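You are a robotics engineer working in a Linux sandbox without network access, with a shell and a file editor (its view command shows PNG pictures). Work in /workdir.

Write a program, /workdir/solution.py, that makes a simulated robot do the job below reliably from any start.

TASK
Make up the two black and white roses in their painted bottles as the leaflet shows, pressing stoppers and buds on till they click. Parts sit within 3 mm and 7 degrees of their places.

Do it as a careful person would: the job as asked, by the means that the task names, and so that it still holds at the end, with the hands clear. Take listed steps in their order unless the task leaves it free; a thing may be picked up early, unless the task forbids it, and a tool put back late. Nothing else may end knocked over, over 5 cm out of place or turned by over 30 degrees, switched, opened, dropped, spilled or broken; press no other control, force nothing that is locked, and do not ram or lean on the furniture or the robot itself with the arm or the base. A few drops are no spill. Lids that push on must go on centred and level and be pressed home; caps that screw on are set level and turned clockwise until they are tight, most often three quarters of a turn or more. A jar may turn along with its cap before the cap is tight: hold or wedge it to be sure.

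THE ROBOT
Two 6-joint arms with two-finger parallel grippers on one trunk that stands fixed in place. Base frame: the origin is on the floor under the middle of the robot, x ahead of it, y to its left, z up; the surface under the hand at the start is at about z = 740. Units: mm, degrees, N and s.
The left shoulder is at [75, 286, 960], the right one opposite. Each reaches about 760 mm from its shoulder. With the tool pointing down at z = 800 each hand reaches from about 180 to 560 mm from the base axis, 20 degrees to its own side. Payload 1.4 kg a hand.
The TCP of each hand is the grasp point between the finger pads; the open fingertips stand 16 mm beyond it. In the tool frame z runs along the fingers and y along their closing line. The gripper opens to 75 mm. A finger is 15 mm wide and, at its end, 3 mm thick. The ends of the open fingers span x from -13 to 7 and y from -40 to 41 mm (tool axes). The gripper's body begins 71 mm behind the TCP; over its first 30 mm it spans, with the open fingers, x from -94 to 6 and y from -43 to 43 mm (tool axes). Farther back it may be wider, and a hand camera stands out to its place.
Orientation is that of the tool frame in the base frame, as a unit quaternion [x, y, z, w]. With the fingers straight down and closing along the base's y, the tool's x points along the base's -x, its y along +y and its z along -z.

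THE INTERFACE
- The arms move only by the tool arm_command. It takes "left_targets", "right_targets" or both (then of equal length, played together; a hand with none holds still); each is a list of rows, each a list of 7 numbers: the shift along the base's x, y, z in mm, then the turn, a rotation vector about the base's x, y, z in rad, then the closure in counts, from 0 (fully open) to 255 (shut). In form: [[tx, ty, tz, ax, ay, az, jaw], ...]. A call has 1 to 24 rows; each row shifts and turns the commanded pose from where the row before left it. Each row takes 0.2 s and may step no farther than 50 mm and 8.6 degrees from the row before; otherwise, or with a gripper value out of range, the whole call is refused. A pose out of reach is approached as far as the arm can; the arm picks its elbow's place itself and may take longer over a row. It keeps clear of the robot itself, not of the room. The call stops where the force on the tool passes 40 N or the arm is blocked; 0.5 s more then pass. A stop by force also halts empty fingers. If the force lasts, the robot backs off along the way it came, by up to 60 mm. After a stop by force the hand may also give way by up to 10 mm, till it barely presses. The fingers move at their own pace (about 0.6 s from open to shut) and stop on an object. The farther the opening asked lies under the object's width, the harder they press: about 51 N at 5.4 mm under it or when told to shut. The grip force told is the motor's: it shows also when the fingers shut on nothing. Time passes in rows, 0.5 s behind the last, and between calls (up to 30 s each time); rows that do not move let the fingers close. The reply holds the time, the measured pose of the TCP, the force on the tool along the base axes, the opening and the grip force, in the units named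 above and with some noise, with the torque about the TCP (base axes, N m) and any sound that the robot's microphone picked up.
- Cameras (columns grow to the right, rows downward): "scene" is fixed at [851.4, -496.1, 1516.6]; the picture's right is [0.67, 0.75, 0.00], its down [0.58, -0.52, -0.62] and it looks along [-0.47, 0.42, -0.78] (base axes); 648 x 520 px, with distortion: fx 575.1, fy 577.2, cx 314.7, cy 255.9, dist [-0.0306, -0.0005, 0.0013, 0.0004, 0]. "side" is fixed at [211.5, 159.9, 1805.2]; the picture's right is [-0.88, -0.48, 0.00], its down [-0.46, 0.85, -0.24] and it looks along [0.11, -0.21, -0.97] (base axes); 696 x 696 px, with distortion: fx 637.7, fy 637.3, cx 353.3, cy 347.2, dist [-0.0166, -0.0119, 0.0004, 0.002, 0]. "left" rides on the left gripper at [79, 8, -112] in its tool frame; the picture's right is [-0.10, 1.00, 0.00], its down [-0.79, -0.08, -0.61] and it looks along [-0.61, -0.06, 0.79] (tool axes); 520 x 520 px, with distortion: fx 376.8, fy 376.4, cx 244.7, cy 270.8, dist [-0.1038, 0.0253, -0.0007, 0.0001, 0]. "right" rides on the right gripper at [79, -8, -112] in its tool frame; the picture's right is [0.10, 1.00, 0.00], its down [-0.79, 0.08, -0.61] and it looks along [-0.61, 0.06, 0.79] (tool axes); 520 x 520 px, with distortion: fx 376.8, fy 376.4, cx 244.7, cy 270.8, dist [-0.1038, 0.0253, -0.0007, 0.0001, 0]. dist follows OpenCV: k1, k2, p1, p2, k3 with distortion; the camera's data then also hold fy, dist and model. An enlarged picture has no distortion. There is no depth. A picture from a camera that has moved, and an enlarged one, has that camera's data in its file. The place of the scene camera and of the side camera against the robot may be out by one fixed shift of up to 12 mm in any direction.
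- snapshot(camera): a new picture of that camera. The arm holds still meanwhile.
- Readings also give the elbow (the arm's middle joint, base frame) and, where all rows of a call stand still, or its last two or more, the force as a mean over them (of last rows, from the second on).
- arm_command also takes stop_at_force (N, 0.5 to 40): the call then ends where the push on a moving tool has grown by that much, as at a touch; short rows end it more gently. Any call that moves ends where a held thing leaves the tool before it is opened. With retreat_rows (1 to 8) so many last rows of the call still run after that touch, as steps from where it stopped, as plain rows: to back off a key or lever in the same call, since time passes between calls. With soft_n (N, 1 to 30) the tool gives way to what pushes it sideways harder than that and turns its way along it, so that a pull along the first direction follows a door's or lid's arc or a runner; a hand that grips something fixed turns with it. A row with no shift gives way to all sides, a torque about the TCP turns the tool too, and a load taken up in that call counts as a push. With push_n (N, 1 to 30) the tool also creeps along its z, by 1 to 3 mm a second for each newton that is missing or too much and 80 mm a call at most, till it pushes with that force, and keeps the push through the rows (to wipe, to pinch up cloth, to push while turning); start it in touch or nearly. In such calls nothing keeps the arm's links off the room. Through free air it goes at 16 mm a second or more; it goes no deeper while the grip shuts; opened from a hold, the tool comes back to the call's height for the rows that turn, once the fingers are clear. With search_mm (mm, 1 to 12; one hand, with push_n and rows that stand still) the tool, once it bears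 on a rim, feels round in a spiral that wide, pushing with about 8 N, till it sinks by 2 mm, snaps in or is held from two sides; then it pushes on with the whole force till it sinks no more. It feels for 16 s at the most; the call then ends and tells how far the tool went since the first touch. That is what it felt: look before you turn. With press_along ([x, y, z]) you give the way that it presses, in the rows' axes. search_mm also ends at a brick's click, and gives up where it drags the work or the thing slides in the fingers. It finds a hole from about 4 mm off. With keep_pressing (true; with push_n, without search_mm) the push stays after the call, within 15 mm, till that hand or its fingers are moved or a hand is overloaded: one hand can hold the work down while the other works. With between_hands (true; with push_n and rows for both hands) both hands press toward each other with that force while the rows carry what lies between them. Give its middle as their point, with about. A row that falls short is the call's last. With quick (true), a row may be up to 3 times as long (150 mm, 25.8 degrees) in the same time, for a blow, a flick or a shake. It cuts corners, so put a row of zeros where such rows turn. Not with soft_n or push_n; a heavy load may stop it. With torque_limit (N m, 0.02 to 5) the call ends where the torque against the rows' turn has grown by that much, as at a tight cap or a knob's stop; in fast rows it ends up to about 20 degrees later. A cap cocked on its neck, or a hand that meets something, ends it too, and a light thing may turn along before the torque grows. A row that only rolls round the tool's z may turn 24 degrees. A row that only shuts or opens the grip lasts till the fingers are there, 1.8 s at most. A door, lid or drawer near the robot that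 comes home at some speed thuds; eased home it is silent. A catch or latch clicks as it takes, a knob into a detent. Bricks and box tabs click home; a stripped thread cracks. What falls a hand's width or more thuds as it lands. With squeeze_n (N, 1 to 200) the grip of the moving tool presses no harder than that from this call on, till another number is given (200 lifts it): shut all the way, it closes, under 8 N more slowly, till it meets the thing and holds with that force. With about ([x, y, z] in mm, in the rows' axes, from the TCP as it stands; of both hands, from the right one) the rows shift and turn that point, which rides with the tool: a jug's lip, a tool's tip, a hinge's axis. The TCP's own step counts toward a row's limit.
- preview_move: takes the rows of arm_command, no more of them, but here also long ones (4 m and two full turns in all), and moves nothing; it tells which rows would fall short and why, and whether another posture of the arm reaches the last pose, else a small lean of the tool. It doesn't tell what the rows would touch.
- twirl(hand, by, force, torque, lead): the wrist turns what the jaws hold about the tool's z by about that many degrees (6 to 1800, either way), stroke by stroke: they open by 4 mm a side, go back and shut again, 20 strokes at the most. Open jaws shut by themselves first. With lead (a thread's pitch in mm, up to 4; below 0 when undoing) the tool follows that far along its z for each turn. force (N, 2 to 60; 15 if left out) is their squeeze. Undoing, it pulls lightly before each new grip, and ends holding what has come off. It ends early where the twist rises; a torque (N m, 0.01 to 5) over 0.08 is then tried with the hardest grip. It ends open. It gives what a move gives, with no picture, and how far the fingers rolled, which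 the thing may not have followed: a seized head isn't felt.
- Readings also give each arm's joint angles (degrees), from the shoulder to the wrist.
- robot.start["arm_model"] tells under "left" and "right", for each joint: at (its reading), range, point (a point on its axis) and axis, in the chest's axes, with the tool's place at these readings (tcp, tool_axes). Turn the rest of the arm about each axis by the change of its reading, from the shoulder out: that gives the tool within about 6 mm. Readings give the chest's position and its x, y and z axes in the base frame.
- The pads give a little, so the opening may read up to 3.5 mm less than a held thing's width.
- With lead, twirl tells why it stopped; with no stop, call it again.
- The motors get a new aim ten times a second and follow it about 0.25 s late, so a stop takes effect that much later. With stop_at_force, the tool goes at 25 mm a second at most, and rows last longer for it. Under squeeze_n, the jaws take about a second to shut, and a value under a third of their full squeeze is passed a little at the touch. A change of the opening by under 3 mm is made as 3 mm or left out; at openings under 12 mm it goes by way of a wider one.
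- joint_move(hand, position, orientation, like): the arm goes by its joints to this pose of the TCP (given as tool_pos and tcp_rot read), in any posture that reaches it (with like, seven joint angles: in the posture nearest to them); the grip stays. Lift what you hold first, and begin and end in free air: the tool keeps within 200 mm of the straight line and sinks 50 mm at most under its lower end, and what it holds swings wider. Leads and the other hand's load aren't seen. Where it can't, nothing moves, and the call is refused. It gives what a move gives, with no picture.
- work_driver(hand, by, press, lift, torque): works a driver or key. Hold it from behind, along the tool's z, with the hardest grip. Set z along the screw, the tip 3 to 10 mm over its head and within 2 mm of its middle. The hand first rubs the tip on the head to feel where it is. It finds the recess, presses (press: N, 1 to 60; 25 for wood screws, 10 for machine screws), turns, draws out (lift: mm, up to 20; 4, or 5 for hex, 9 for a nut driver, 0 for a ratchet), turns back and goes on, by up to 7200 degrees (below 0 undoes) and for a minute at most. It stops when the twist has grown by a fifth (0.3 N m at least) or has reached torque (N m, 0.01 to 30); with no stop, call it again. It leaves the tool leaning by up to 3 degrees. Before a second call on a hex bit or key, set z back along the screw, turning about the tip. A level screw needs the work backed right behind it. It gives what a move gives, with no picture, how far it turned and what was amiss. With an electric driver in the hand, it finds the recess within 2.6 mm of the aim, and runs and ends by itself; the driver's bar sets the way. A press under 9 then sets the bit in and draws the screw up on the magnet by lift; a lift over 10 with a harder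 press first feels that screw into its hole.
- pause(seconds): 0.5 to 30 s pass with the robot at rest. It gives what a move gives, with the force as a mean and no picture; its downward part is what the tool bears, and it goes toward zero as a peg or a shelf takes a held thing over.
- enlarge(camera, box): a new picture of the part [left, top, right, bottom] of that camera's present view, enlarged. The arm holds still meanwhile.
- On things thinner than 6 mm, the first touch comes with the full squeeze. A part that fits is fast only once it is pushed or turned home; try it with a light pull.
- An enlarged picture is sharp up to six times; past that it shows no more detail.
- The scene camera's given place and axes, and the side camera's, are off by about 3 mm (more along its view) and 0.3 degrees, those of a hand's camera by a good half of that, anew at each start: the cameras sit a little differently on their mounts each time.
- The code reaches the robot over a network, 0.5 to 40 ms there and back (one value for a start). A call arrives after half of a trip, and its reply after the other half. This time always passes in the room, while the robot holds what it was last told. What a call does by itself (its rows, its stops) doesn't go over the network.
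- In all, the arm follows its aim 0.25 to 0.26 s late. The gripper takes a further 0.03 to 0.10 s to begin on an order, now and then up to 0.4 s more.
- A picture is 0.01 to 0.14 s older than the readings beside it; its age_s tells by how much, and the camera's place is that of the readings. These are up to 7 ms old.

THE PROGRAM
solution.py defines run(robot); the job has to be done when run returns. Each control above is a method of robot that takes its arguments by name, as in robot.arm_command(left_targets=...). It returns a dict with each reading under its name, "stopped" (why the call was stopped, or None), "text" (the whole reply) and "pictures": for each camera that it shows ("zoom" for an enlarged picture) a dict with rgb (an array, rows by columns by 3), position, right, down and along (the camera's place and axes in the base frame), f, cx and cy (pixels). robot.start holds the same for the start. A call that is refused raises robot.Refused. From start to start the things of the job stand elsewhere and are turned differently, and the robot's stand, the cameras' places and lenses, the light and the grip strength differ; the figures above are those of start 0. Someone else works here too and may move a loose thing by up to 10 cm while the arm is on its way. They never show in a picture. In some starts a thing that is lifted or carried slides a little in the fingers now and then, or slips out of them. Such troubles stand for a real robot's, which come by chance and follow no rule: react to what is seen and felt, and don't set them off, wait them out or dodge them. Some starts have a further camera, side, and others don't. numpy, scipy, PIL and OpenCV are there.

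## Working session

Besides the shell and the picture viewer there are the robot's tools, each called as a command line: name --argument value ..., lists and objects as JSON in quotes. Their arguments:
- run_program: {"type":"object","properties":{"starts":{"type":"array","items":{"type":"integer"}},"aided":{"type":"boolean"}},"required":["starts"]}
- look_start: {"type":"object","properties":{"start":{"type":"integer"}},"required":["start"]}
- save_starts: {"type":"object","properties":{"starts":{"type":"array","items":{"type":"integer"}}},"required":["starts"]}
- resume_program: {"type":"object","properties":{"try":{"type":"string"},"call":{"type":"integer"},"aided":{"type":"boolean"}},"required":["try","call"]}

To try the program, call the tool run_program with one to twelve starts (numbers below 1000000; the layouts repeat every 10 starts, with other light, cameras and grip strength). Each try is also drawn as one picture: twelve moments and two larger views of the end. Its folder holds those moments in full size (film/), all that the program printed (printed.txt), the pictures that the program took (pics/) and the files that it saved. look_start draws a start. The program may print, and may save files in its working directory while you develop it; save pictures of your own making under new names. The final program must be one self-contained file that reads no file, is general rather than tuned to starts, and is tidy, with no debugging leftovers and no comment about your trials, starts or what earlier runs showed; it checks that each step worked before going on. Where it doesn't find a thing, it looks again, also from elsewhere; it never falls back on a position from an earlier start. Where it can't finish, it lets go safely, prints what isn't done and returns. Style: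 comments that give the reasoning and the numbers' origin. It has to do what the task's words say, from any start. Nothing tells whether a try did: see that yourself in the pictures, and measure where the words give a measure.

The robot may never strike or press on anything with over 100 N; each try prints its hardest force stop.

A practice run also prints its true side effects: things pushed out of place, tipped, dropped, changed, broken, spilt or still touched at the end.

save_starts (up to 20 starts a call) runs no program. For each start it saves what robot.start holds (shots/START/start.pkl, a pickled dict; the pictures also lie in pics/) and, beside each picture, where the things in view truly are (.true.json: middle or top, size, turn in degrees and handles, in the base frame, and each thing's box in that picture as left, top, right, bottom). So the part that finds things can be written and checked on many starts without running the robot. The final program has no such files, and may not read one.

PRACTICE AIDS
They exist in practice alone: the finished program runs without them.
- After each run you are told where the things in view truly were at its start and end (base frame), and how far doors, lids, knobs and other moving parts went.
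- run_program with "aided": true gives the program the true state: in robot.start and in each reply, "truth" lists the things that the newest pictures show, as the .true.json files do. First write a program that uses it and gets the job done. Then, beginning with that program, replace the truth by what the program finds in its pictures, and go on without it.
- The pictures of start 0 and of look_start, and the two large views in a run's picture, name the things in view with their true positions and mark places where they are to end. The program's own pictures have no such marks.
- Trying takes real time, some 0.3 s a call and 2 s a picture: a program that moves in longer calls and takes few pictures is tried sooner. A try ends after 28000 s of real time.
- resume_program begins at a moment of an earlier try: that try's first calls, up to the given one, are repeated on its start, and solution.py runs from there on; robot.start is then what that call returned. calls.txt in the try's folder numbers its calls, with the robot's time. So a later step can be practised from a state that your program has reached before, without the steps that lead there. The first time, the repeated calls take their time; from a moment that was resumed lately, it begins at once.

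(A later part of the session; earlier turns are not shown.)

```bash
cd /workdir; cat src/c_move.py src/d_solid.py
```

```text
class Arm:
    """One arm: what it was told, what it reads, and where it truly is."""

    # A joint comes to rest this far behind its command (degrees), going down and going up. Friction
    # grows with the load: by the second table for each metre of lever that the hand's weight has.
    LAG = np.array([[0.50, 0.08, 0.62, 0.55, 0.56, 0.60], [0.53, 0.15, 0.14, 0.61, 0.62, 0.62]])
    LAG_GROWTH = np.array([[0, 3.4, 1.4, 5.1, 10.5, 6], [0, 2.5, 2.0, 3.0, 8, 5]])
    # A motor takes up its gear's play, and so reads this much too far, once its command leads by
    # about the second row's degrees. Both were measured by the shift of the hand's pictures.
    PLAY, PLAY_WIDTH = np.array([[0.17, 0.05, 0.04, 0.12, 0.12, 0.1], [0.13, 1.0, 0.8, 0.5, 0.5, 0.5]])
    # Degrees that each motor's loop gives to one N m (80 and 10 N m per radian), and that its gear adds.
    GIVE, FLEX = np.array([0.72] * 3 + [5.7] * 3), np.array([0.1] * 3 + [0.85] * 3)
    SLIP = np.array([0.15, 0.2, 0.4, 0.15, 0.06, 0.1])      # the scatter of one small step, degrees

    def __init__(self, robot, name):
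        self.robot, self.name = robot, name
        self.side = 1 if name == "left" else -1
        self.ideal = Chain(self.side)
        model = robot.start["arm_model"][name]
        self.limits = np.array(model["range"], float)[REAL_JOINTS]
        self.q = np.array(model["at"], float)[REAL_JOINTS]
        self.told, self.jaw = self.q.copy(), 0
        self.other, self.held, self.held_gap = None, None, 0.0
        self.pressing = self.clicked = False        # whether a click is awaited, and whether one was heard
        self.calls = 0                  # since its command was last set outright
        self.balance = np.ones(3)       # gains that take the colour cast out of its camera's pictures
        self.lens = robot.start["pictures"][name]
        self.given_mount = inv(self.ideal.forward(self.q)) @ camera_pose(self.lens)
        self.errors = Errors(self.side, self.given_mount)
        self.read(robot.start)

    def read(self, reply):
        """Take in a reply. Joints come in tenths of a degree; the tool's pose refines them."""
        coarse = np.array(reply[self.name + "_joint angles"], float)[REAL_JOINTS]
        tool = pose(Rotation.from_quat(reply[self.name + "_tcp_rot"]).as_matrix(), reply[self.name + "_tool_pos"])
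        noise = np.array([0.1] * 3 + [0.04] * 3 + [0.03] * 6)
        rows = np.vstack([self.ideal.jacobian(coarse), np.eye(6)]) / noise[:, None]
        misfit = np.r_[step_to(self.ideal.forward(coarse), tool), np.zeros(6)] / noise
        q = coarse + np.linalg.lstsq(rows, misfit, rcond=None)[0]
        self.q = q - self.PLAY * np.tanh((self.told - q) / self.PLAY_WIDTH)
        self.gap = reply[self.name + "_finger_gap"]
        self.grip = reply[self.name + "_finger_force"]
        self.force = np.array(reply[self.name + "_contact_force"], float)
        self.clicked |= any(sound in reply.get("text", "").partition("heard")[2] for sound in ("snap", "click"))

    @property
    def tool(self):
        return self.errors.tool(self.q)

    @property
    def parked(self):
        return np.abs(self.q - PARKED).max() < 4

    def trim(self, correction=None):
        """Move the arm's model so that it agrees with the pictures just here; with None, undo that."""
        chain = self.errors.chain
        chain.base = chain.home if correction is None else correction @ chain.base

    def play(self, path, rest=0, pace=1.0, **options):
        """Command the joints along a path, then stand still for so many rows. False if cut short."""
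        joints = [self.told]
        for q in path:
            ends = self.ideal.forward(np.linspace(joints[-1], q, 9))
            steps = step_to(ends[:-1], ends[1:])
            # A row may step 50 mm and 8.6 degrees; stay well under both.
            count = len(steps) * max(norm(steps[:, :3]).max() / 42, norm(steps[:, 3:]).max() / 7.5) / pace
            joints.extend(np.linspace(joints[-1], q, max(1, int(np.ceil(count))) + 1)[1:])
        joints = np.array(joints + [joints[-1]] * rest)
        poses = self.ideal.forward(joints)
        steps = step_to(poses[:-1], poses[1:])
        rows = [[*map(float, s[:3]), *map(float, np.radians(s[3:])), int(self.jaw)] for s in steps]
        for first in range(0, len(rows), 24):
            reply = self.robot.arm_command(**{self.name + "_targets": rows[first:first + 24]}, **options)
            self.told = joints[min(first + 24, len(rows))]
            self.read(reply)
            self.other.read(reply)          # an idle arm creeps toward its command
            self.calls += 1
            cut_short = reply["stopped"] or "out of reach" in reply["text"]
            if cut_short:
                note("cut short", why=str(reply["stopped"]), force=self.force)
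                self.take_up()
                self.other.take_up()
            if self.held:
                self.mind_load()
            if cut_short:
                return False
        return True

    def mind_load(self):
        part = self.held
        if self.gap < max(0.2 * self.held_gap, 1.5):
            self.held, part.last_seen, part.T, part.grip = None, self.tool[:3, 3], None, None
            raise Trouble("the %s slipped out of the fingers" % part)
        if self.gap < 0.75 * self.held_gap - 1:
            self.held_gap = self.gap
            raise Trouble("the %s slid in the fingers to where it is thinner" % part)
        if self.pressing and self.clicked:
            raise Click

    def take_up(self):
        """Set the command outright to where the arm is. A call that ends early leaves that of both
        arms somewhere unknown, and over many small steps it strays by some thousandths of a degree each."""
        self.told, self.calls = self.centred(), 0
        T = self.ideal.forward(self.told)
        try:
            self.read(self.robot.joint_move(hand=self.name, position=T[:3, 3].tolist(),
                                            orientation=Rotation.from_matrix(T[:3, :3]).as_quat().tolist(),
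                                            like=np.insert(self.told, 2, 0).tolist()))
        except self.robot.Refused:
            pass

    def set_gap(self, gap, rest=4, **options):
        self.jaw = int(round(255 * (1 - np.clip(gap, 0, OPEN) / OPEN)))
        self.play([], rest, **options)

    def lags(self, q):
        """How far each joint stays behind its command. It also sags under a part, which the controller ignores."""
        T, points, axes = self.ideal.frames(q)
        hand, part = ((np.cross(carry(T, [spot]) - points, Z) * axes).sum(-1)[..., None, :] / 1000
                      for spot in (Errors.HAND_MIDDLE, 0 * Z))
        weight = self.held.kind.weight if self.held else 0
        return self.LAG + self.LAG_GROWTH * np.abs(hand) + [[-1], [1]] * self.GIVE * weight * part

    def centred(self):
        """The command that leaves every joint in the middle of its friction band."""
        down, up = self.lags(self.q)
        return self.q + (up - down) / 2

    def relax(self, rest=1):
        """Take the load off whatever the tool bears on, and keep the joints from creeping."""
        self.play(np.linspace(self.told, self.centred(), 3)[1:], rest)

    def effect(self, point):
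        """How a point on the tool shifts and turns with each joint."""
        return self.errors.chain.jacobian(self.q + self.errors.bend(self.q), point)

    def go(self, path, rest=4, **options):
        """Run along the waypoints, each commanded far enough ahead, and come to rest at the last."""
        path = np.array(path)
        ways, lags = np.clip(np.diff(path, axis=0, prepend=[self.q]) / 0.1, -1, 1), self.lags(path)
        leads = ways * np.where(ways > 0, lags[:, 1], lags[:, 0])
        return self.play([self.q + leads[0], *(path + leads)], rest, **options)

    def line_to(self, goal, start=None, spacing=8.0):
        """The postures along the straight line of the tool to the goal."""
        start = self.tool if start is None else start
        step = step_to(start, goal)
        count = int(max(norm(step[:3]) / spacing, norm(step[3:]) / 3)) + 1
        return self.errors.joints(nudged(start, np.linspace(0, 1, count + 1)[1:, None] * step))

    def glide(self, goal, rest=3, spacing=8.0, **options):
        """Move the tool straight to the goal, at most so many mm a row."""
        path = self.line_to(goal, spacing=spacing)
        if np.isnan(path).any():
            raise Trouble("the %s arm cannot reach that far" % self.name)
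        return self.go(path, rest, **options)

    def settle(self, goal, point, within, turned_within=(2.5, 2.5, 2.5), way_on=Z, tries=14):
        """Work the tool toward the goal till a point on it is within so many mm along x, y and z.

        The joints stick and slip, so small steps are made by short pulses of the command, and the
        friction that each joint meets here is learnt on the way. The wrist steps most finely and
        makes up for the rest. A miss along way_on counts as a miss in height only.
        """
        scale = np.diag(1 / np.r_[np.ones(3) * within, turned_within])
        scale[:2, 2] = -scale[:2, :2] @ way_on[:2] / way_on[2]
        if self.calls > 60:
            self.take_up()
        middle, usual = self.centred(), self.lags(self.q).mean(0)
        band = np.tile(usual, (2, 1))
        choices = np.array(list(itertools.product((0, 1), repeat=6)))[1:]
        luck = np.random.default_rng(0).normal(size=(100, 1, 6))
        for _ in range(tries):
            tool, start = self.tool, self.q
            miss = scale @ np.r_[carry(goal, point) - carry(tool, point), step_to(tool, goal)[3:]]
            if max(norm(miss[:2]), np.abs(miss[2:]).max()) < 1:
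                return True
            # Among all sets of joints, move the one that is likeliest to end within the bounds.
            weight = np.array([1, 1, 1, 1.6, 1.6, 1.6])
            effect, miss = scale @ self.effect(carry(tool, point)) * weight[:, None], miss * weight
            steps = np.linalg.pinv(effect * choices[:, None]) @ miss * choices
            made = steps + luck * (self.SLIP + 0.1 * np.abs(steps)) * choices
            left = miss - made @ effect.T
            want = steps[np.argmax((1 / (1 + norm(left[..., :2]) ** 6 + (left[..., 2:] ** 6).sum(-1))).mean(0))]
            way = np.sign(want)
            sides = (way > 0).astype(int), np.arange(6)
            middle = np.where(way, self.centred(), middle)
            push = want + way * band[sides]
            # The motors' lag passes on little more than half of a pulse that lasts one row.
            short = np.abs(want) < 0.35
            rows = [middle + np.where(short, 0, push * share) for share in (0.6, 1)] if not short.all() else []
            self.play(rows + [middle + np.where(short, 1.8 * push, push), middle + want], 1)
            band[sides] += 0.7 * np.clip((want - (self.q - start)) * way, -0.2, np.where(short, 0.2, 0.5))
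            band = np.clip(band, 0.6 * usual, 1.6 * usual)
            middle = np.where((way != 0) | (np.abs(self.centred() - middle) > 0.6 * usual), self.centred(), middle)
        return False

    def dip(self, point, depth):
        """Lower a point on the tool by the shoulder alone, for then no other joint can stick or jump.
        Returns how far it sank. If it meets something, it bears on that with 4 N at most."""
        height, middle, shoulder = carry(self.tool, point)[2], self.centred(), np.eye(6)[1]
        per_mm, band = -1 / self.effect(carry(self.tool, point))[2, 1], self.lags(self.q).mean(0)
        for extra in (1, 3.5, 6, 8.5):          # the arm gives about 2 mm to each newton
            self.play(np.linspace(self.told, middle + shoulder * (band + (depth + extra) * per_mm), 4)[1:], 2)
            sunk = height - carry(self.tool, point)[2]
            if sunk > depth - 1:
                break
        return sunk

    def push_down(self, point, most):
        """Bear straight down on a point, harder and harder up to so many N, and ease off again.

        A lower command alone would also shove sideways, the wrist being so much softer than the
        arm. So each joint is commanded ahead by what it gives under its share of the force, and
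        the wrist steers against any drift that remains.
        """
        start, rest, effect = self.q, self.centred(), self.effect(point)[:3]
        torque, steer = np.degrees(-effect[2]) / 1000, np.zeros(6)
        flexed = effect @ (torque * self.FLEX)          # how the tool seems to move with each newton
        note("press", levers=torque * 1000, q=start)
        for force in np.arange(4, most + 1, 2.0):
            whole = self.play([rest + steer + force * torque * (self.GIVE + self.FLEX)], 1)
            moved = effect @ (self.q - start)
            drift = (moved - np.clip(moved[2] / flexed[2], 0, force - 4) * flexed)[:2]
            note("push", force=force, felt=self.force, moved=moved, drift=drift, steer=steer[3:5])
            if not whole or norm(drift) > 8:
                break
            steer[3:5] -= 0.7 * np.linalg.solve(effect[:2, 3:5], drift - unit(drift) * min(norm(drift), 1.0))
        self.play(np.linspace(self.told, rest, 6)[1:], 1)

    def solids(self):
        tool = self.tool
        return [solid.at(tool) for solid in finger_solids(self.gap) + HAND_SOLIDS]

    def vantages(self, targets, distances, rng):
        """Random postures that put each target into the upper part of the camera's picture, clear
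        of the fingers. Returns them (NaN if out of reach) and the camera's poses."""
        count, mount = len(targets), self.errors.mount
        along = unit(rng.normal(size=(count, 3)))
        along[:, 2] = -np.abs(along[:, 2])
        in_camera = np.c_[rng.uniform(-0.3, 0.3, count), rng.uniform(-0.48, -0.22, count), np.ones(count)]
        R = turn(along * rng.uniform(-180, 180, (count, 1))) @ swing(in_camera @ mount[:3, :3].T, along)
        eyes = targets - along * rng.uniform(*distances, (count, 1))
        T = pose(R, eyes - R @ mount[:3, 3])
        return self.errors.joints(T), T @ mount

    def look(self, point=None, width=None):
        """A picture from the hand's camera: all of it, or so many mm wide round a point."""
        T = self.tool @ self.errors.mount
        if point is None:
            picture = self.robot.snapshot(camera=self.name)["pictures"][self.name]
        else:
            lens, seen = self.lens, carry(inv(T), point)
            flat = seen[:2] / seen[2]
            middle = lens["f"] * flat * (1 + lens["dist"][0] * flat @ flat) + [lens["cx"], lens["cy"]]
            size = np.array(lens["rgb"].shape[1::-1])
            # Past six times an enlargement shows no more detail.
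            half = int(np.clip(lens["f"] * width / seen[2] / 2, size.min() / 12, size.min() / 2 - 2))
            middle = np.clip(middle, half, size - half - 1).astype(int)
            corners = [int(c) for c in (*(middle - half), *(middle + half))]
            picture = self.robot.enlarge(camera=self.name, box=corners)["pictures"]["zoom"]
        return View(picture, T, self)


# --------------------------------------------------------------------------------------
# Solids, for keeping clear of things and for knowing what hides what.
# --------------------------------------------------------------------------------------

class Solid:
    """A convex solid, held as its corners and its bounding planes."""

    def __init__(self, corners, planes=None):
        self.corners = np.asarray(corners, float)
        if planes is None:
            planes = ConvexHull(self.corners).equations
            planes = planes[np.unique(planes.round(3), axis=0, return_index=True)[1]]
        self.planes = planes
        self.low, self.high = self.corners.min(0), self.corners.max(0)

    def at(self, T):
        return Solid(carry(T, self.corners), self.planes @ inv(T))

    def distance(self, points):
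        """Signed distance; beside an edge it is on the short side, which is the safe one."""
        return (points @ self.planes[:, :3].T + self.planes[:, 3]).max(-1)

    def hides(self, eye, points, margin=0.0):
        """Which lines of sight pass through the solid, grown by the margin."""
        start = self.planes[:, :3] @ eye + self.planes[:, 3] - margin
        slope = (points - eye) @ self.planes[:, :3].T
        cut = -start / np.where(np.abs(slope) < 1e-9, 1e-9, slope)
        enter = np.where(slope < -1e-9, cut, 0).max(-1)
        leave = np.where(slope >= -1e-9, cut, 1).min(-1)
        return np.maximum(enter, 0) < np.minimum(leave, 1)


def box(xs, ys, zs):
    return Solid(list(itertools.product(xs, ys, zs)))


def ring(radius, z, count=12, centre=(0, 0)):
    around = np.linspace(0, 2 * np.pi, count, endpoint=False)
    return np.c_[centre[0] + radius * np.cos(around), centre[1] + radius * np.sin(around), np.full(count, z)]


def turned(profile, centre=(0, 0), count=12):
    """The convex solid of revolution round z through the (radius, z) pairs."""
    return Solid(np.vstack([ring(r, z, count, centre) for r, z in profile]))


def clearance(solids, points, radii, far=30.0):
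    """The least gap (up to far) between any solid and spheres; points: (..., spheres, 3)."""
    flat = points.reshape(-1, 3)
    reach = np.broadcast_to(radii, points.shape[:-1]).ravel()
    gap = np.full(len(flat), far, float)
    if len(flat):
        x, y, z = np.ascontiguousarray(flat.T)
        pad = far + np.max(radii)
        low, high = flat.min(0) - pad, flat.max(0) + pad
        for solid in solids:
            if (solid.low > high).any() or (solid.high < low).any():
                continue
            a, b = solid.low - pad, solid.high + pad
            near = np.flatnonzero((z < b[2]) & (z > a[2]) & (y > a[1]) & (y < b[1]) & (x > a[0]) & (x < b[0]))
            gap[near] = np.minimum(gap[near], solid.distance(flat[near]) - reach[near])
    return gap.reshape(points.shape[:-1]).min(-1)


# The gripper in its tool frame, measured in the other hand's pictures. A finger is a
# triangle with a straight edge on the camera's side, and it thickens toward its root.
TIP = 16.0
FINGER_DEPTH = [0, 32, 57, 75, 84]                  # from the tip
FINGER_THICK = [2.2, 7.4, 17, 24, 24]
FINGER_BACK = [-5.5, -35, -60, -94, -94]            # x of the slanted edge
FINGER_FRONT = 6.0


def finger_solids(gap):
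    out = []
    for side in (1, -1):
        cuts = [[(x, side * (gap / 2 + y), TIP - d) for x in (back, FINGER_FRONT) for y in (0, thick)]
                for d, thick, back in zip(FINGER_DEPTH, FINGER_THICK, FINGER_BACK)]
        out += [Solid(cuts[0] + cuts[1]), Solid(cuts[1] + cuts[2]), Solid(cuts[2] + cuts[3] + cuts[4])]
    return out


HAND_SOLIDS = [box((-96, 8), (-45, 45), (-97, -66)), turned([(32, -95), (32, -215)], (-44, 0))]


def hand_spheres(gap, side):
    """Spheres (x, y, z, radius) that fill the fingers, the gripper's body and its camera."""
    out = []
    for depth in (1.2, 4, 8, 13, 19, 26, 34, 43, 53, 64, 75):
        r = np.interp(depth, FINGER_DEPTH, FINGER_THICK) / 2 + 0.02 * depth
        back = np.interp(depth, FINGER_DEPTH, FINGER_BACK)
        for x in np.linspace(back + 0.8 * r, FINGER_FRONT - 0.8 * r, 3 if depth < 10 else 5):
            out += [(x, s * (gap / 2 + r), TIP - depth, r) for s in (1, -1)]
    out += [(x, y, -82, 19) for x in (-81, -56, -32, -7) for y in (-30, 0, 30)]
    out += [(-44, 0, z, 34) for z in (-110, -140, -170)] + [(-82, 0, -105, 18)]
    out += [(x, 4 * side, -128, 14) for x in (5, 30, 55)] + [(88, 8 * side, -123, 30)]
    return np.array(out, float)


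def link_spheres(chain, q):
    """Centres (..., n, 3) and radii of spheres round the upper arm, forearm and wrist."""
    _, points, axes = chain.frames(q)
    shoulder, elbow, wrist, cross = (points[..., i, :] for i in (1, 2, 3, 4))
    centres = [shoulder + (elbow - shoulder) * 0.8]
    centres += [elbow + (wrist - elbow) * t for t in np.linspace(0, 1, 6)]
    centres += [(wrist + cross) / 2, cross + 45 * chain.side * axes[..., 4, :]]
    return np.stack(centres, -2), np.array([42, 62, 58, 52, 48, 45, 45, 48, 42.0])


# The robot's own shelf, post and shoulders, with the room that its controller demands round them.
TRUNK = [box((-70, 178), (-410, 410), (830, 905)), box((-70, 115), (-95, 95), (0, 840)),
         turned([(42, 890), (42, 1900)], (-30, 0)), *(turned([(85, 890), (85, 1020)], (65, y)) for y in (300, -300))]
```

```bash
cd /workdir; cat src/h_kit.py src/i_survey.py src/j_bench.py
```

```text
# --------------------------------------------------------------------------------------
# The kit. Sizes were measured by fitting these shapes to close-ups. Every part has its own
# z along the way it stands in the finished rose, and z = 0 at its foot.
# --------------------------------------------------------------------------------------

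def lathe(profile, count=20):
    return np.array([ring(max(r, 0.01), z, count) for r, z in profile])


def tube(radius, height):
    return lathe([(BORE, 0), (radius, 0), (radius, height), (BORE, height)])


def slab(outline, low, high):
    outline = np.array(outline, float)
    middle = outline.mean(0)
    return np.array([np.c_[middle + (outline - middle) * scale, np.full(len(outline), z)]
                     for scale, z in ((1e-3, low), (1, low), (1, high), (1e-3, high))])


def block(length, width, low, high, x=0.0):
    return slab(np.array([(1, 1), (-1, 1), (-1, -1), (1, -1)]) * [length / 2, width / 2] + [x, 0], low, high)


def cup_shape(petals, radius, height):
    """A bowl with a scalloped rim, each petal starting inside the last one, round a hub."""
    across = np.tile(np.arange(-4, 4) / 4, petals)
    around = np.linspace(0, 2 * np.pi, 8 * petals, endpoint=False) - np.pi / petals
    levels = np.array([0, 0.08, 0.22, 0.45, 0.72, 1])[:, None]
    rise = levels * (1 - 0.13 * across ** 2 * levels)
    r = 6.6 + (radius - 6.6) * np.interp(rise, levels[:, 0], [0, 0.34, 0.57, 0.76, 0.9, 1])
    r += 0.6 * np.where(across == -1, 0, across) * rise
    outer, inner = (np.stack([(r - wall) * np.cos(around), (r - wall) * np.sin(around),
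                              height * rise + wall * (1 - levels)], -1) for wall in (0, 1.2))
    return Shape(tube(6.6, 6), np.concatenate([outer, inner[::-1]]))


def leaf_blades():
    along = 39.2 * np.array([0, 0.1, 0.25, 0.4, 0.55, 0.7, 0.85, 1])
    half = np.array([1.6, 6.5, 9.5, 10.4, 9.8, 8, 5.1, 0.8])
    blade = slab(np.r_[np.c_[along, -half], np.c_[along, half][::-1]], -0.6, 0.6)
    blade = carry(pose(about(Y, -37.4), [6.2, 0, 4.6]), blade)
    return [blade, blade * [-1, -1, 1]]


class Hold:
    """A way to hold a part: the fingers close across its axis, on the hull with that number.

    width: its size between the fingers.  heights: where along the axis they may take it, and
    bite: how far they should reach past that place.  pitches: least, best and greatest lean of the
    tool against the axis, negative toward the camera's side.  sides: the first direction from
    which it grips well and the step to the next (degrees).  cost: how much it is second best.
    """

    def __init__(self, width, heights, pitches, bite=5, sides=(0, 6), hull=0, cost=0):
        self.width, self.heights, self.pitches = width, heights, pitches
        self.bite, self.sides, self.hull, self.cost = bite, sides, hull, cost

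    def grasps(self, rng, count, anyhow):
        """Random poses of the tool in the part's frame, and a cost for each. To be moved only, it may be
        taken anyhow: at any pitch, off the pads' middle, and so askew that it turns a little as they shut."""
        least, best, greatest = self.pitches
        pitch = rng.uniform(*((-180, 180) if anyhow else (least, greatest)), count)
        skew = rng.normal(size=(count, 3)) * 7 * anyhow * rng.integers(2, size=(count, 1))
        short = self.bite * rng.uniform(-1, 1, count).clip(0)
        R = turn(skew) @ about(Z, self.sides[0] + self.sides[1] * rng.integers(360, size=count)) @ about(Y, pitch) @ FLIP
        places = np.outer(rng.uniform(*self.heights, count), Z) - (TIP - self.bite + short)[:, None] * R[..., 2]
        places += anyhow * rng.choice([-2.5, 0, 0, 2.5], (count, 1)) * R[..., 0]
        return pose(R, places), self.cost + 12 * short / self.bite + (norm(skew) if anyhow else 0.4 * np.abs(pitch - best))


class Kind:
    """What all parts of one sort have in common.

    hulls: convex solids round it.  period: after how many degrees it looks the same.
    squeeze: the grip (N) that it is held with.  rise: how much it adds to the stack on the stem.
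    ledges: at what depths it can catch on its way in, and how far off centre it may be there.
    weight: in N, as the sag of the joints shows it; only that of the bottles matters.
    """

    def __init__(self, name, shape, hulls, holds, period=0, squeeze=12, rise=0, ledges=((0, 1.6),), weight=0):
        self.name, self.shape, self.hulls, self.holds = name, shape, hulls, holds
        self.period, self.squeeze, self.rise, self.ledges, self.weight = period, squeeze, rise, ledges, weight
        self.length = shape.vertices[:, 2].max()
        self.end_over_end = pose(about(X, 180), self.length * Z)
        wrap = ConvexHull(shape.vertices)
        self.rim = shape.vertices[wrap.vertices]
        # It can rest on each facet of its wrapping that has its centre of gravity over it.
        centre = np.average(shape.triangles.mean(1), 0, shape.areas)
        downs, offsets = wrap.equations[:, :3], wrap.equations[:, 3]
        feet = centre - (downs @ centre + offsets)[:, None] * downs
        self.rests = downs[((feet @ downs.T + offsets).max(1) < 0.02) & (downs[:, 2] < 0.5)]
        # A few dozen points, well spread over its skin, stand for it when it is carried.
        start, end = shape.vertices[shape.ends.T]
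        points = np.vstack([start + share * (end - start) for share in (0, 0.3, 0.7)])
        self.skin = points[:1]
        while len(self.skin) < 36:
            self.skin = np.vstack([self.skin, points[norm(points[:, None] - self.skin).min(1).argmax()]])

    def apart(self, R, other):
        """By how many degrees orientations differ, as far as that shows in the outline."""
        tilt = angle(R[..., 2], other[:, 2])
        return np.maximum(tilt, 90 - np.abs(angle(R[..., 0], other[:, 0]) - 90)) if self.period == 180 else tilt


def bottle(shoulder, top, heights):
    wall = [(21.3, 0), (22.8, 2), *shoulder, (11.5, top - 6), (12.3, top - 5), (12.3, top)]
    shape = Shape(lathe([(0, 0), *wall, (9.05, top), (9.05, top - 25), (0, top - 25)], 24))
    hulls = [turned([(22.8, 0), *shoulder[:-1]]), turned([(11.5, top - 22), (11.5, top)])]
    return Kind("bottle", shape, hulls, [Hold(45.4, heights, (-80, -25, 35), 12)], squeeze=40,
                ledges=((0, 1.8), (5, 0.4)), weight=top / 110)


def cup(name, petals, radius, height):
    hull = turned([(6.6, 0), (0.7 * radius, 0.25 * height), (radius, 0.8 * height), (radius, height)])
    hold = Hold(2 * radius - 1, (height - 4.5, height - 3), (-65, -20, 35), sides=(0, 18 if petals % 2 else 6))
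    return Kind(name, cup_shape(petals, radius, height), [hull], [hold], 360 // petals, squeeze=7, rise=6)


BORE, CORK, CAP_TOP, ROD_TOP, BUD_BORE = 3.55, 14.0, 26.0, 115.2, 10.0
BASE_HEIGHT, SOCKET_DEPTH, SLOT_DEPTH = 28.0, 16.0, 15.0
SOCKETS, SLOT = [(8, 52), (8, -52)], (-33, 0)

BASE = Kind("base", Shape(block(90, 190, 0, BASE_HEIGHT),
                          loops=[block(4.6, 51, 0, BASE_HEIGHT, SLOT[0])[2],
                                 *(ring(23.2, BASE_HEIGHT, 24, middle) for middle in SOCKETS)]),
            [box((-45, 45), (-95, 95), (0, BASE_HEIGHT))], [], 180)
PLATE = Kind("name plate", Shape(block(3.8, 50, 0, 40)), [box((-2, 2), (-25, 25), (0, 40))],
             [Hold(50, (29, 32), (-60, -25, 20), 6, (0, 180)), Hold(3.8, (32, 34), (-45, -25, 20), 9, (90, 180), cost=15)],
             180, squeeze=20, ledges=((0, 0.4),))
TALL_BOTTLE = bottle([(22.8, 65), (20.8, 73), (16.7, 81), (12.7, 89), (11.5, 97)], 114.8, (42, 58))
SHORT_BOTTLE = bottle([(22.8, 48.4), (22.5, 56.4), (18.5, 64.4), (13.2, 72.4), (11.55, 80.4)], 94.8, (36, 48))
STEM = Kind("stopper stem", Shape(lathe([(0, 0), (6.45, 0), (7.95, 2.7), (7.95, CORK), (12.3, CORK), (12.3, CAP_TOP - 0.8),
                                         (11.5, CAP_TOP), (2.95, CAP_TOP), (2.95, ROD_TOP - 1.8), (1.9, ROD_TOP), (0, ROD_TOP)])),
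            [turned([(12.3, CORK), (12.3, CAP_TOP)]), turned([(3, CAP_TOP), (3, ROD_TOP)], count=6)],
            [Hold(5.9, (38, 46), (-68, -20, -8), hull=1), Hold(24.6, (21, 22), (-60, -45, 30), 4, cost=25)], squeeze=30)
CAP = Kind("cap of a stem", Shape(lathe([(0, CORK), (12.3, CORK), (12.3, CAP_TOP), (0, CAP_TOP)])), [], [])
SPRIG = Kind("leaf sprig", Shape(tube(6.6, 20), *leaf_blades()),
             [turned([(6.6, 0), (6.6, 20)], count=8), *(Solid(blade.reshape(-1, 3)) for blade in leaf_blades())],
             [Hold(13.2, (14.5, 16.5), (-55, -28, 20)), Hold(13.2, (17, 21), (-55, -28, 20), cost=25)], 180, rise=20)
SLEEVE = Kind("sleeve", Shape(tube(6.25, 28)), [turned([(6.25, 0), (6.25, 28)], count=8)],
              [Hold(12.5, (17, 21), (-65, -25, 35)), Hold(12.5, (6, 17), (-65, -25, 35), cost=25)], rise=28)
CALYX = Kind("calyx", Shape(lathe([(BORE, 0), (6.57, 0), (7.9, 2.8), (11.6, 8), (11.6, 10), (BORE, 10)], 10)),
             [turned([(6.6, 0), (11.6, 8), (11.6, 10)], count=10)],
             [Hold(22.1, (8.5, 9.5), (-65, -15, 35), 4, (0, 36))], 36, rise=10)
LARGE_CUP, MEDIUM_CUP, SMALL_CUP = cup("large cup", 5, 28.25, 27), cup("medium cup", 5, 21.85, 27), cup("small cup", 4, 15.4, 24.6)
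BUD = Kind("bud", Shape(lathe([(3.5, BUD_BORE), (3.5, 0.9), (4.4, 0), (6.2, 0), (8.4, 7.6), (8.55, 26), (6.6, 30.8), (5, 30.8),
                               (5, 31.8), (0, 31.8), (0, BUD_BORE)])),
           [turned([(6.2, 0), (8.5, 7.6), (8.5, 26), (6, 31.8)], count=8)],
           [Hold(17, (23, 27), (-70, -25, 35), 4), Hold(17, (9, 23), (-70, -25, 35), cost=25)], squeeze=15)
PRESSED = (STEM, BUD)


class Part(Body):
    """One thing of the job. T is None till it has been found."""

    def __init__(self, kind, colour, T=None):
        super().__init__(kind.shape, T, None if kind in (BASE, STEM, TALL_BOTTLE, SHORT_BOTTLE) else colour)
        self.kind, self.colour = kind, colour
        self.grip = None            # its pose in the tool's frame while it is held
        self.host, self.seat = None, None       # what it goes on, and its pose there
        self.done = False
        self.last_seen = np.array([425, 0, 760])

    def __str__(self):
        return self.colour + " " + self.kind.name

    def solids(self):
        return [hull.at(self.T) for hull in self.kind.hulls]


# --------------------------------------------------------------------------------------
# The survey: pictures of the whole bench from both hands, for calibrating and for finding.
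# --------------------------------------------------------------------------------------

REGION = np.array([[235, -480], [770, 480]])        # where things of the job can lie
# Till it has been looked at, the bench counts as solid up to the top of the tallest part, and
# the leaflet as standing at its nearest.
UNSEEN = [box((200, 1200), (-900, 900), (0, 875)),
          Solid([(x, y, z) for x, z in ((620, 740), (770, 1010), (1100, 1010), (1100, 740)) for y in (-350, 350)])]


def survey_postures(arm, space, count, focus, rng):
    """Postures that between them show all of the arm's half of the bench from several sides,
    and the surroundings of the focus best."""
    targets = rng.uniform([280, -40, 760], [700, 420, 760], (12000, 3)) * [1, arm.side, 1]
    q, cameras = arm.vantages(targets, (240, 380), rng)
    keep = np.flatnonzero(cameras[:, 2, 3] > 960)
    keep = keep[space.gaps(q[keep]) > 20]
    q, cameras = q[keep], cameras[keep]
    x, y = grid(np.arange(*REGION[:, 0], 40), np.arange(-60, REGION[1, 1], 40))
    cells = np.c_[x, y * arm.side, np.full(len(x), 760)]
    seen = carry(inv(cameras), cells)
    across, down = np.moveaxis(seen[..., :2] / np.maximum(seen[..., 2:], 1), -1, 0)
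    clear = (down > -0.66) & (np.abs(across) < 0.6) & ((down < -0.12) | (np.abs(across) < 0.22) & (down < 0.3))
    sights = unit(cameras[:, None, :3, 3] - cells)
    worth = clear * (sights[..., 2] > 0.5) * np.minimum(330 / norm(seen), 1) ** 2
    worth *= np.where(norm((cells - focus)[:, :2]) < 110, 3, 1)
    chosen, novelty = [], np.ones(len(q))
    for _ in range(count):
        best = np.argmax(worth.sum(1) * novelty)
        chosen.append(q[best])
        worth *= np.where(clear[best], 0.7 * np.minimum(0.2 + angle(sights, sights[best]) / 40, 1), 1)
        novelty = np.minimum(novelty, norm(q - q[best]) / 70)
    tour = [arm.q]
    while chosen:
        tour.append(chosen.pop(int(np.abs(np.array(chosen) - tour[-1]).max(1).argmin())))
    return tour[1:]


def survey(arms, solids, count, focus, rng):
    views = []
    for arm, other in (arms, arms[::-1]):
        other.go(Space(other, solids, arm).path(PARKED, rng), 0)
        space = Space(arm, solids, other)
        for q in survey_postures(arm, space, count, focus, rng):
            arm.go(space.path(q, rng))
            views.append(arm.look())
    return views


# --------------------------------------------------------------------------------------
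# The bench: the furniture and the parts.
# --------------------------------------------------------------------------------------

TABLE_TOP, BOARD_TOP = 740.0, 749.0
TABLE = box((200, 1300), (-900, 900), (600, TABLE_TOP))
# What has not been looked at counts as solid. On their way the arms also keep above the height of
# the small parts, since these may have been moved.
BEYOND = [box((200, 1300), (490, 900), (0, 875)), box((200, 1300), (-900, -490), (0, 875)), box((790, 1300), (-900, 900), (0, 1010))]
LOW_GROUND = box((200, 1300), (-900, 900), (600, BOARD_TOP + 28))
# The board and what is fixed on it, as measured in pictures from where the marble base first stands.
BOARD = box((-143, 150), (-360, 360), (-30, 0))
PEGS = [(x, side * y) for side in (1, -1) for x, y in ((5, 160), (-86, 160), (5, 240), (-86, 240), (96, 320), (5, 320), (-86, 320))]
HOLDERS = {(PLATE, "black"): (120, 0, 3), (STEM, "black"): (100, 240, 3), (STEM, "white"): (100, -240, 3)}
BLOCKS = [box((108, 132), (-35, 35), (0, 17.7)), *(box((83, 117), (y - 17, y + 17), (0, 14.4)) for y in (240, -240))]
FITTINGS = [BOARD, *BLOCKS, *(turned([(4, 0), (4, 12)], peg, 6) for peg in PEGS)]


class Bench:
    def __init__(self):
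        self.base = Part(BASE, "white")
        self.board = None           # the frame of the FITTINGS
        self.leaflet, self.clutter = UNSEEN[1], []
        self.parts = []             # in the leaflet's order
        self.add(PLATE, "black", self.base, pose(p=[*SLOT, BASE_HEIGHT - SLOT_DEPTH]))
        bottles = [self.add(kind, colour, self.base, pose(p=[*socket, BASE_HEIGHT - SOCKET_DEPTH]))
                   for kind, colour, socket in zip((TALL_BOTTLE, SHORT_BOTTLE), ("pink", "blue"), SOCKETS)]
        stems = [self.add(STEM, colour, host, pose(p=(host.kind.length - CORK) * Z))
                 for colour, host in zip(("black", "white"), bottles)]
        height = CAP_TOP
        for kind, *colours in ((SPRIG, "green", "green"), (SLEEVE, "green", "green"), (CALYX, "green", "green"),
                               (LARGE_CUP, "white", "black"), (MEDIUM_CUP, "black", "white"),
                               (SMALL_CUP, "white", "black"), (BUD, "black", "white")):
            for colour, stem in zip(colours, stems):
                self.add(kind, colour, stem, pose(about(Z, 90), (ROD_TOP - BUD_BORE if kind is BUD else height) * Z))
            height += kind.rise

    def add(self, kind, colour, host, seat):
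        part = Part(kind, colour)
        part.host, part.seat = host, seat
        self.parts.append(part)
        return part

    def standing(self, without=()):
        """All parts whose place is known and that no hand holds."""
        return [part for part in [self.base, *self.parts] if part.T is not None and part.grip is None and part not in without]

    def screens(self, without=()):
        """What may hide a part from a camera."""
        return self.standing(without) + [block.at(self.board) for block in BLOCKS]

    def solids(self, without=()):
        return [TABLE, *BEYOND, self.leaflet, *self.clutter, *(solid.at(self.board) for solid in FITTINGS),
                *(solid for part in self.standing(without) for solid in part.solids())]

    def place_of(self, part):
        """The pose that a part is to have: along its host's axis, and turned as the base is."""
        host = part.host.T
        return pose(swing(self.base.T[:3, 2], host[:3, 2]) @ self.base.T[:3, :3], host[:3, 3]) @ part.seat

    def when_due(self, part):
        """The bench as it will stand when a part's turn has come, and that part on it."""
        later, number = Bench(), self.parts.index(part)
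        later.base.T, later.board, later.leaflet, later.clutter = self.base.T, self.board, self.leaflet, self.clutter
        for n, (own, twin) in enumerate(zip(self.parts, later.parts)):
            twin.T = later.place_of(twin) if n < number and not own.done else own.T
        return later, later.parts[number]

    def neighbour(self, part):
        """The loose part that lies nearest to it, if that is near enough to be in a hand's way."""
        gaps = {other: clearance(other.solids(), carry(part.T, part.kind.skin)[None], 0.0, 80.0)[0]
                for other in self.standing([part]) if not other.done and other.kind not in (BASE, PLATE, STEM)}
        return min((other for other in gaps if gaps[other] < 70), key=gaps.get, default=None)

    def is_due(self, part):
        return all(other.done for other in self.parts[:self.parts.index(part)])

    def travel(self, part):
        """How far it goes from the mouth of its hole, or the tip of the stem, to its place."""
        return part.host.kind.length - part.seat[2, 3]
```

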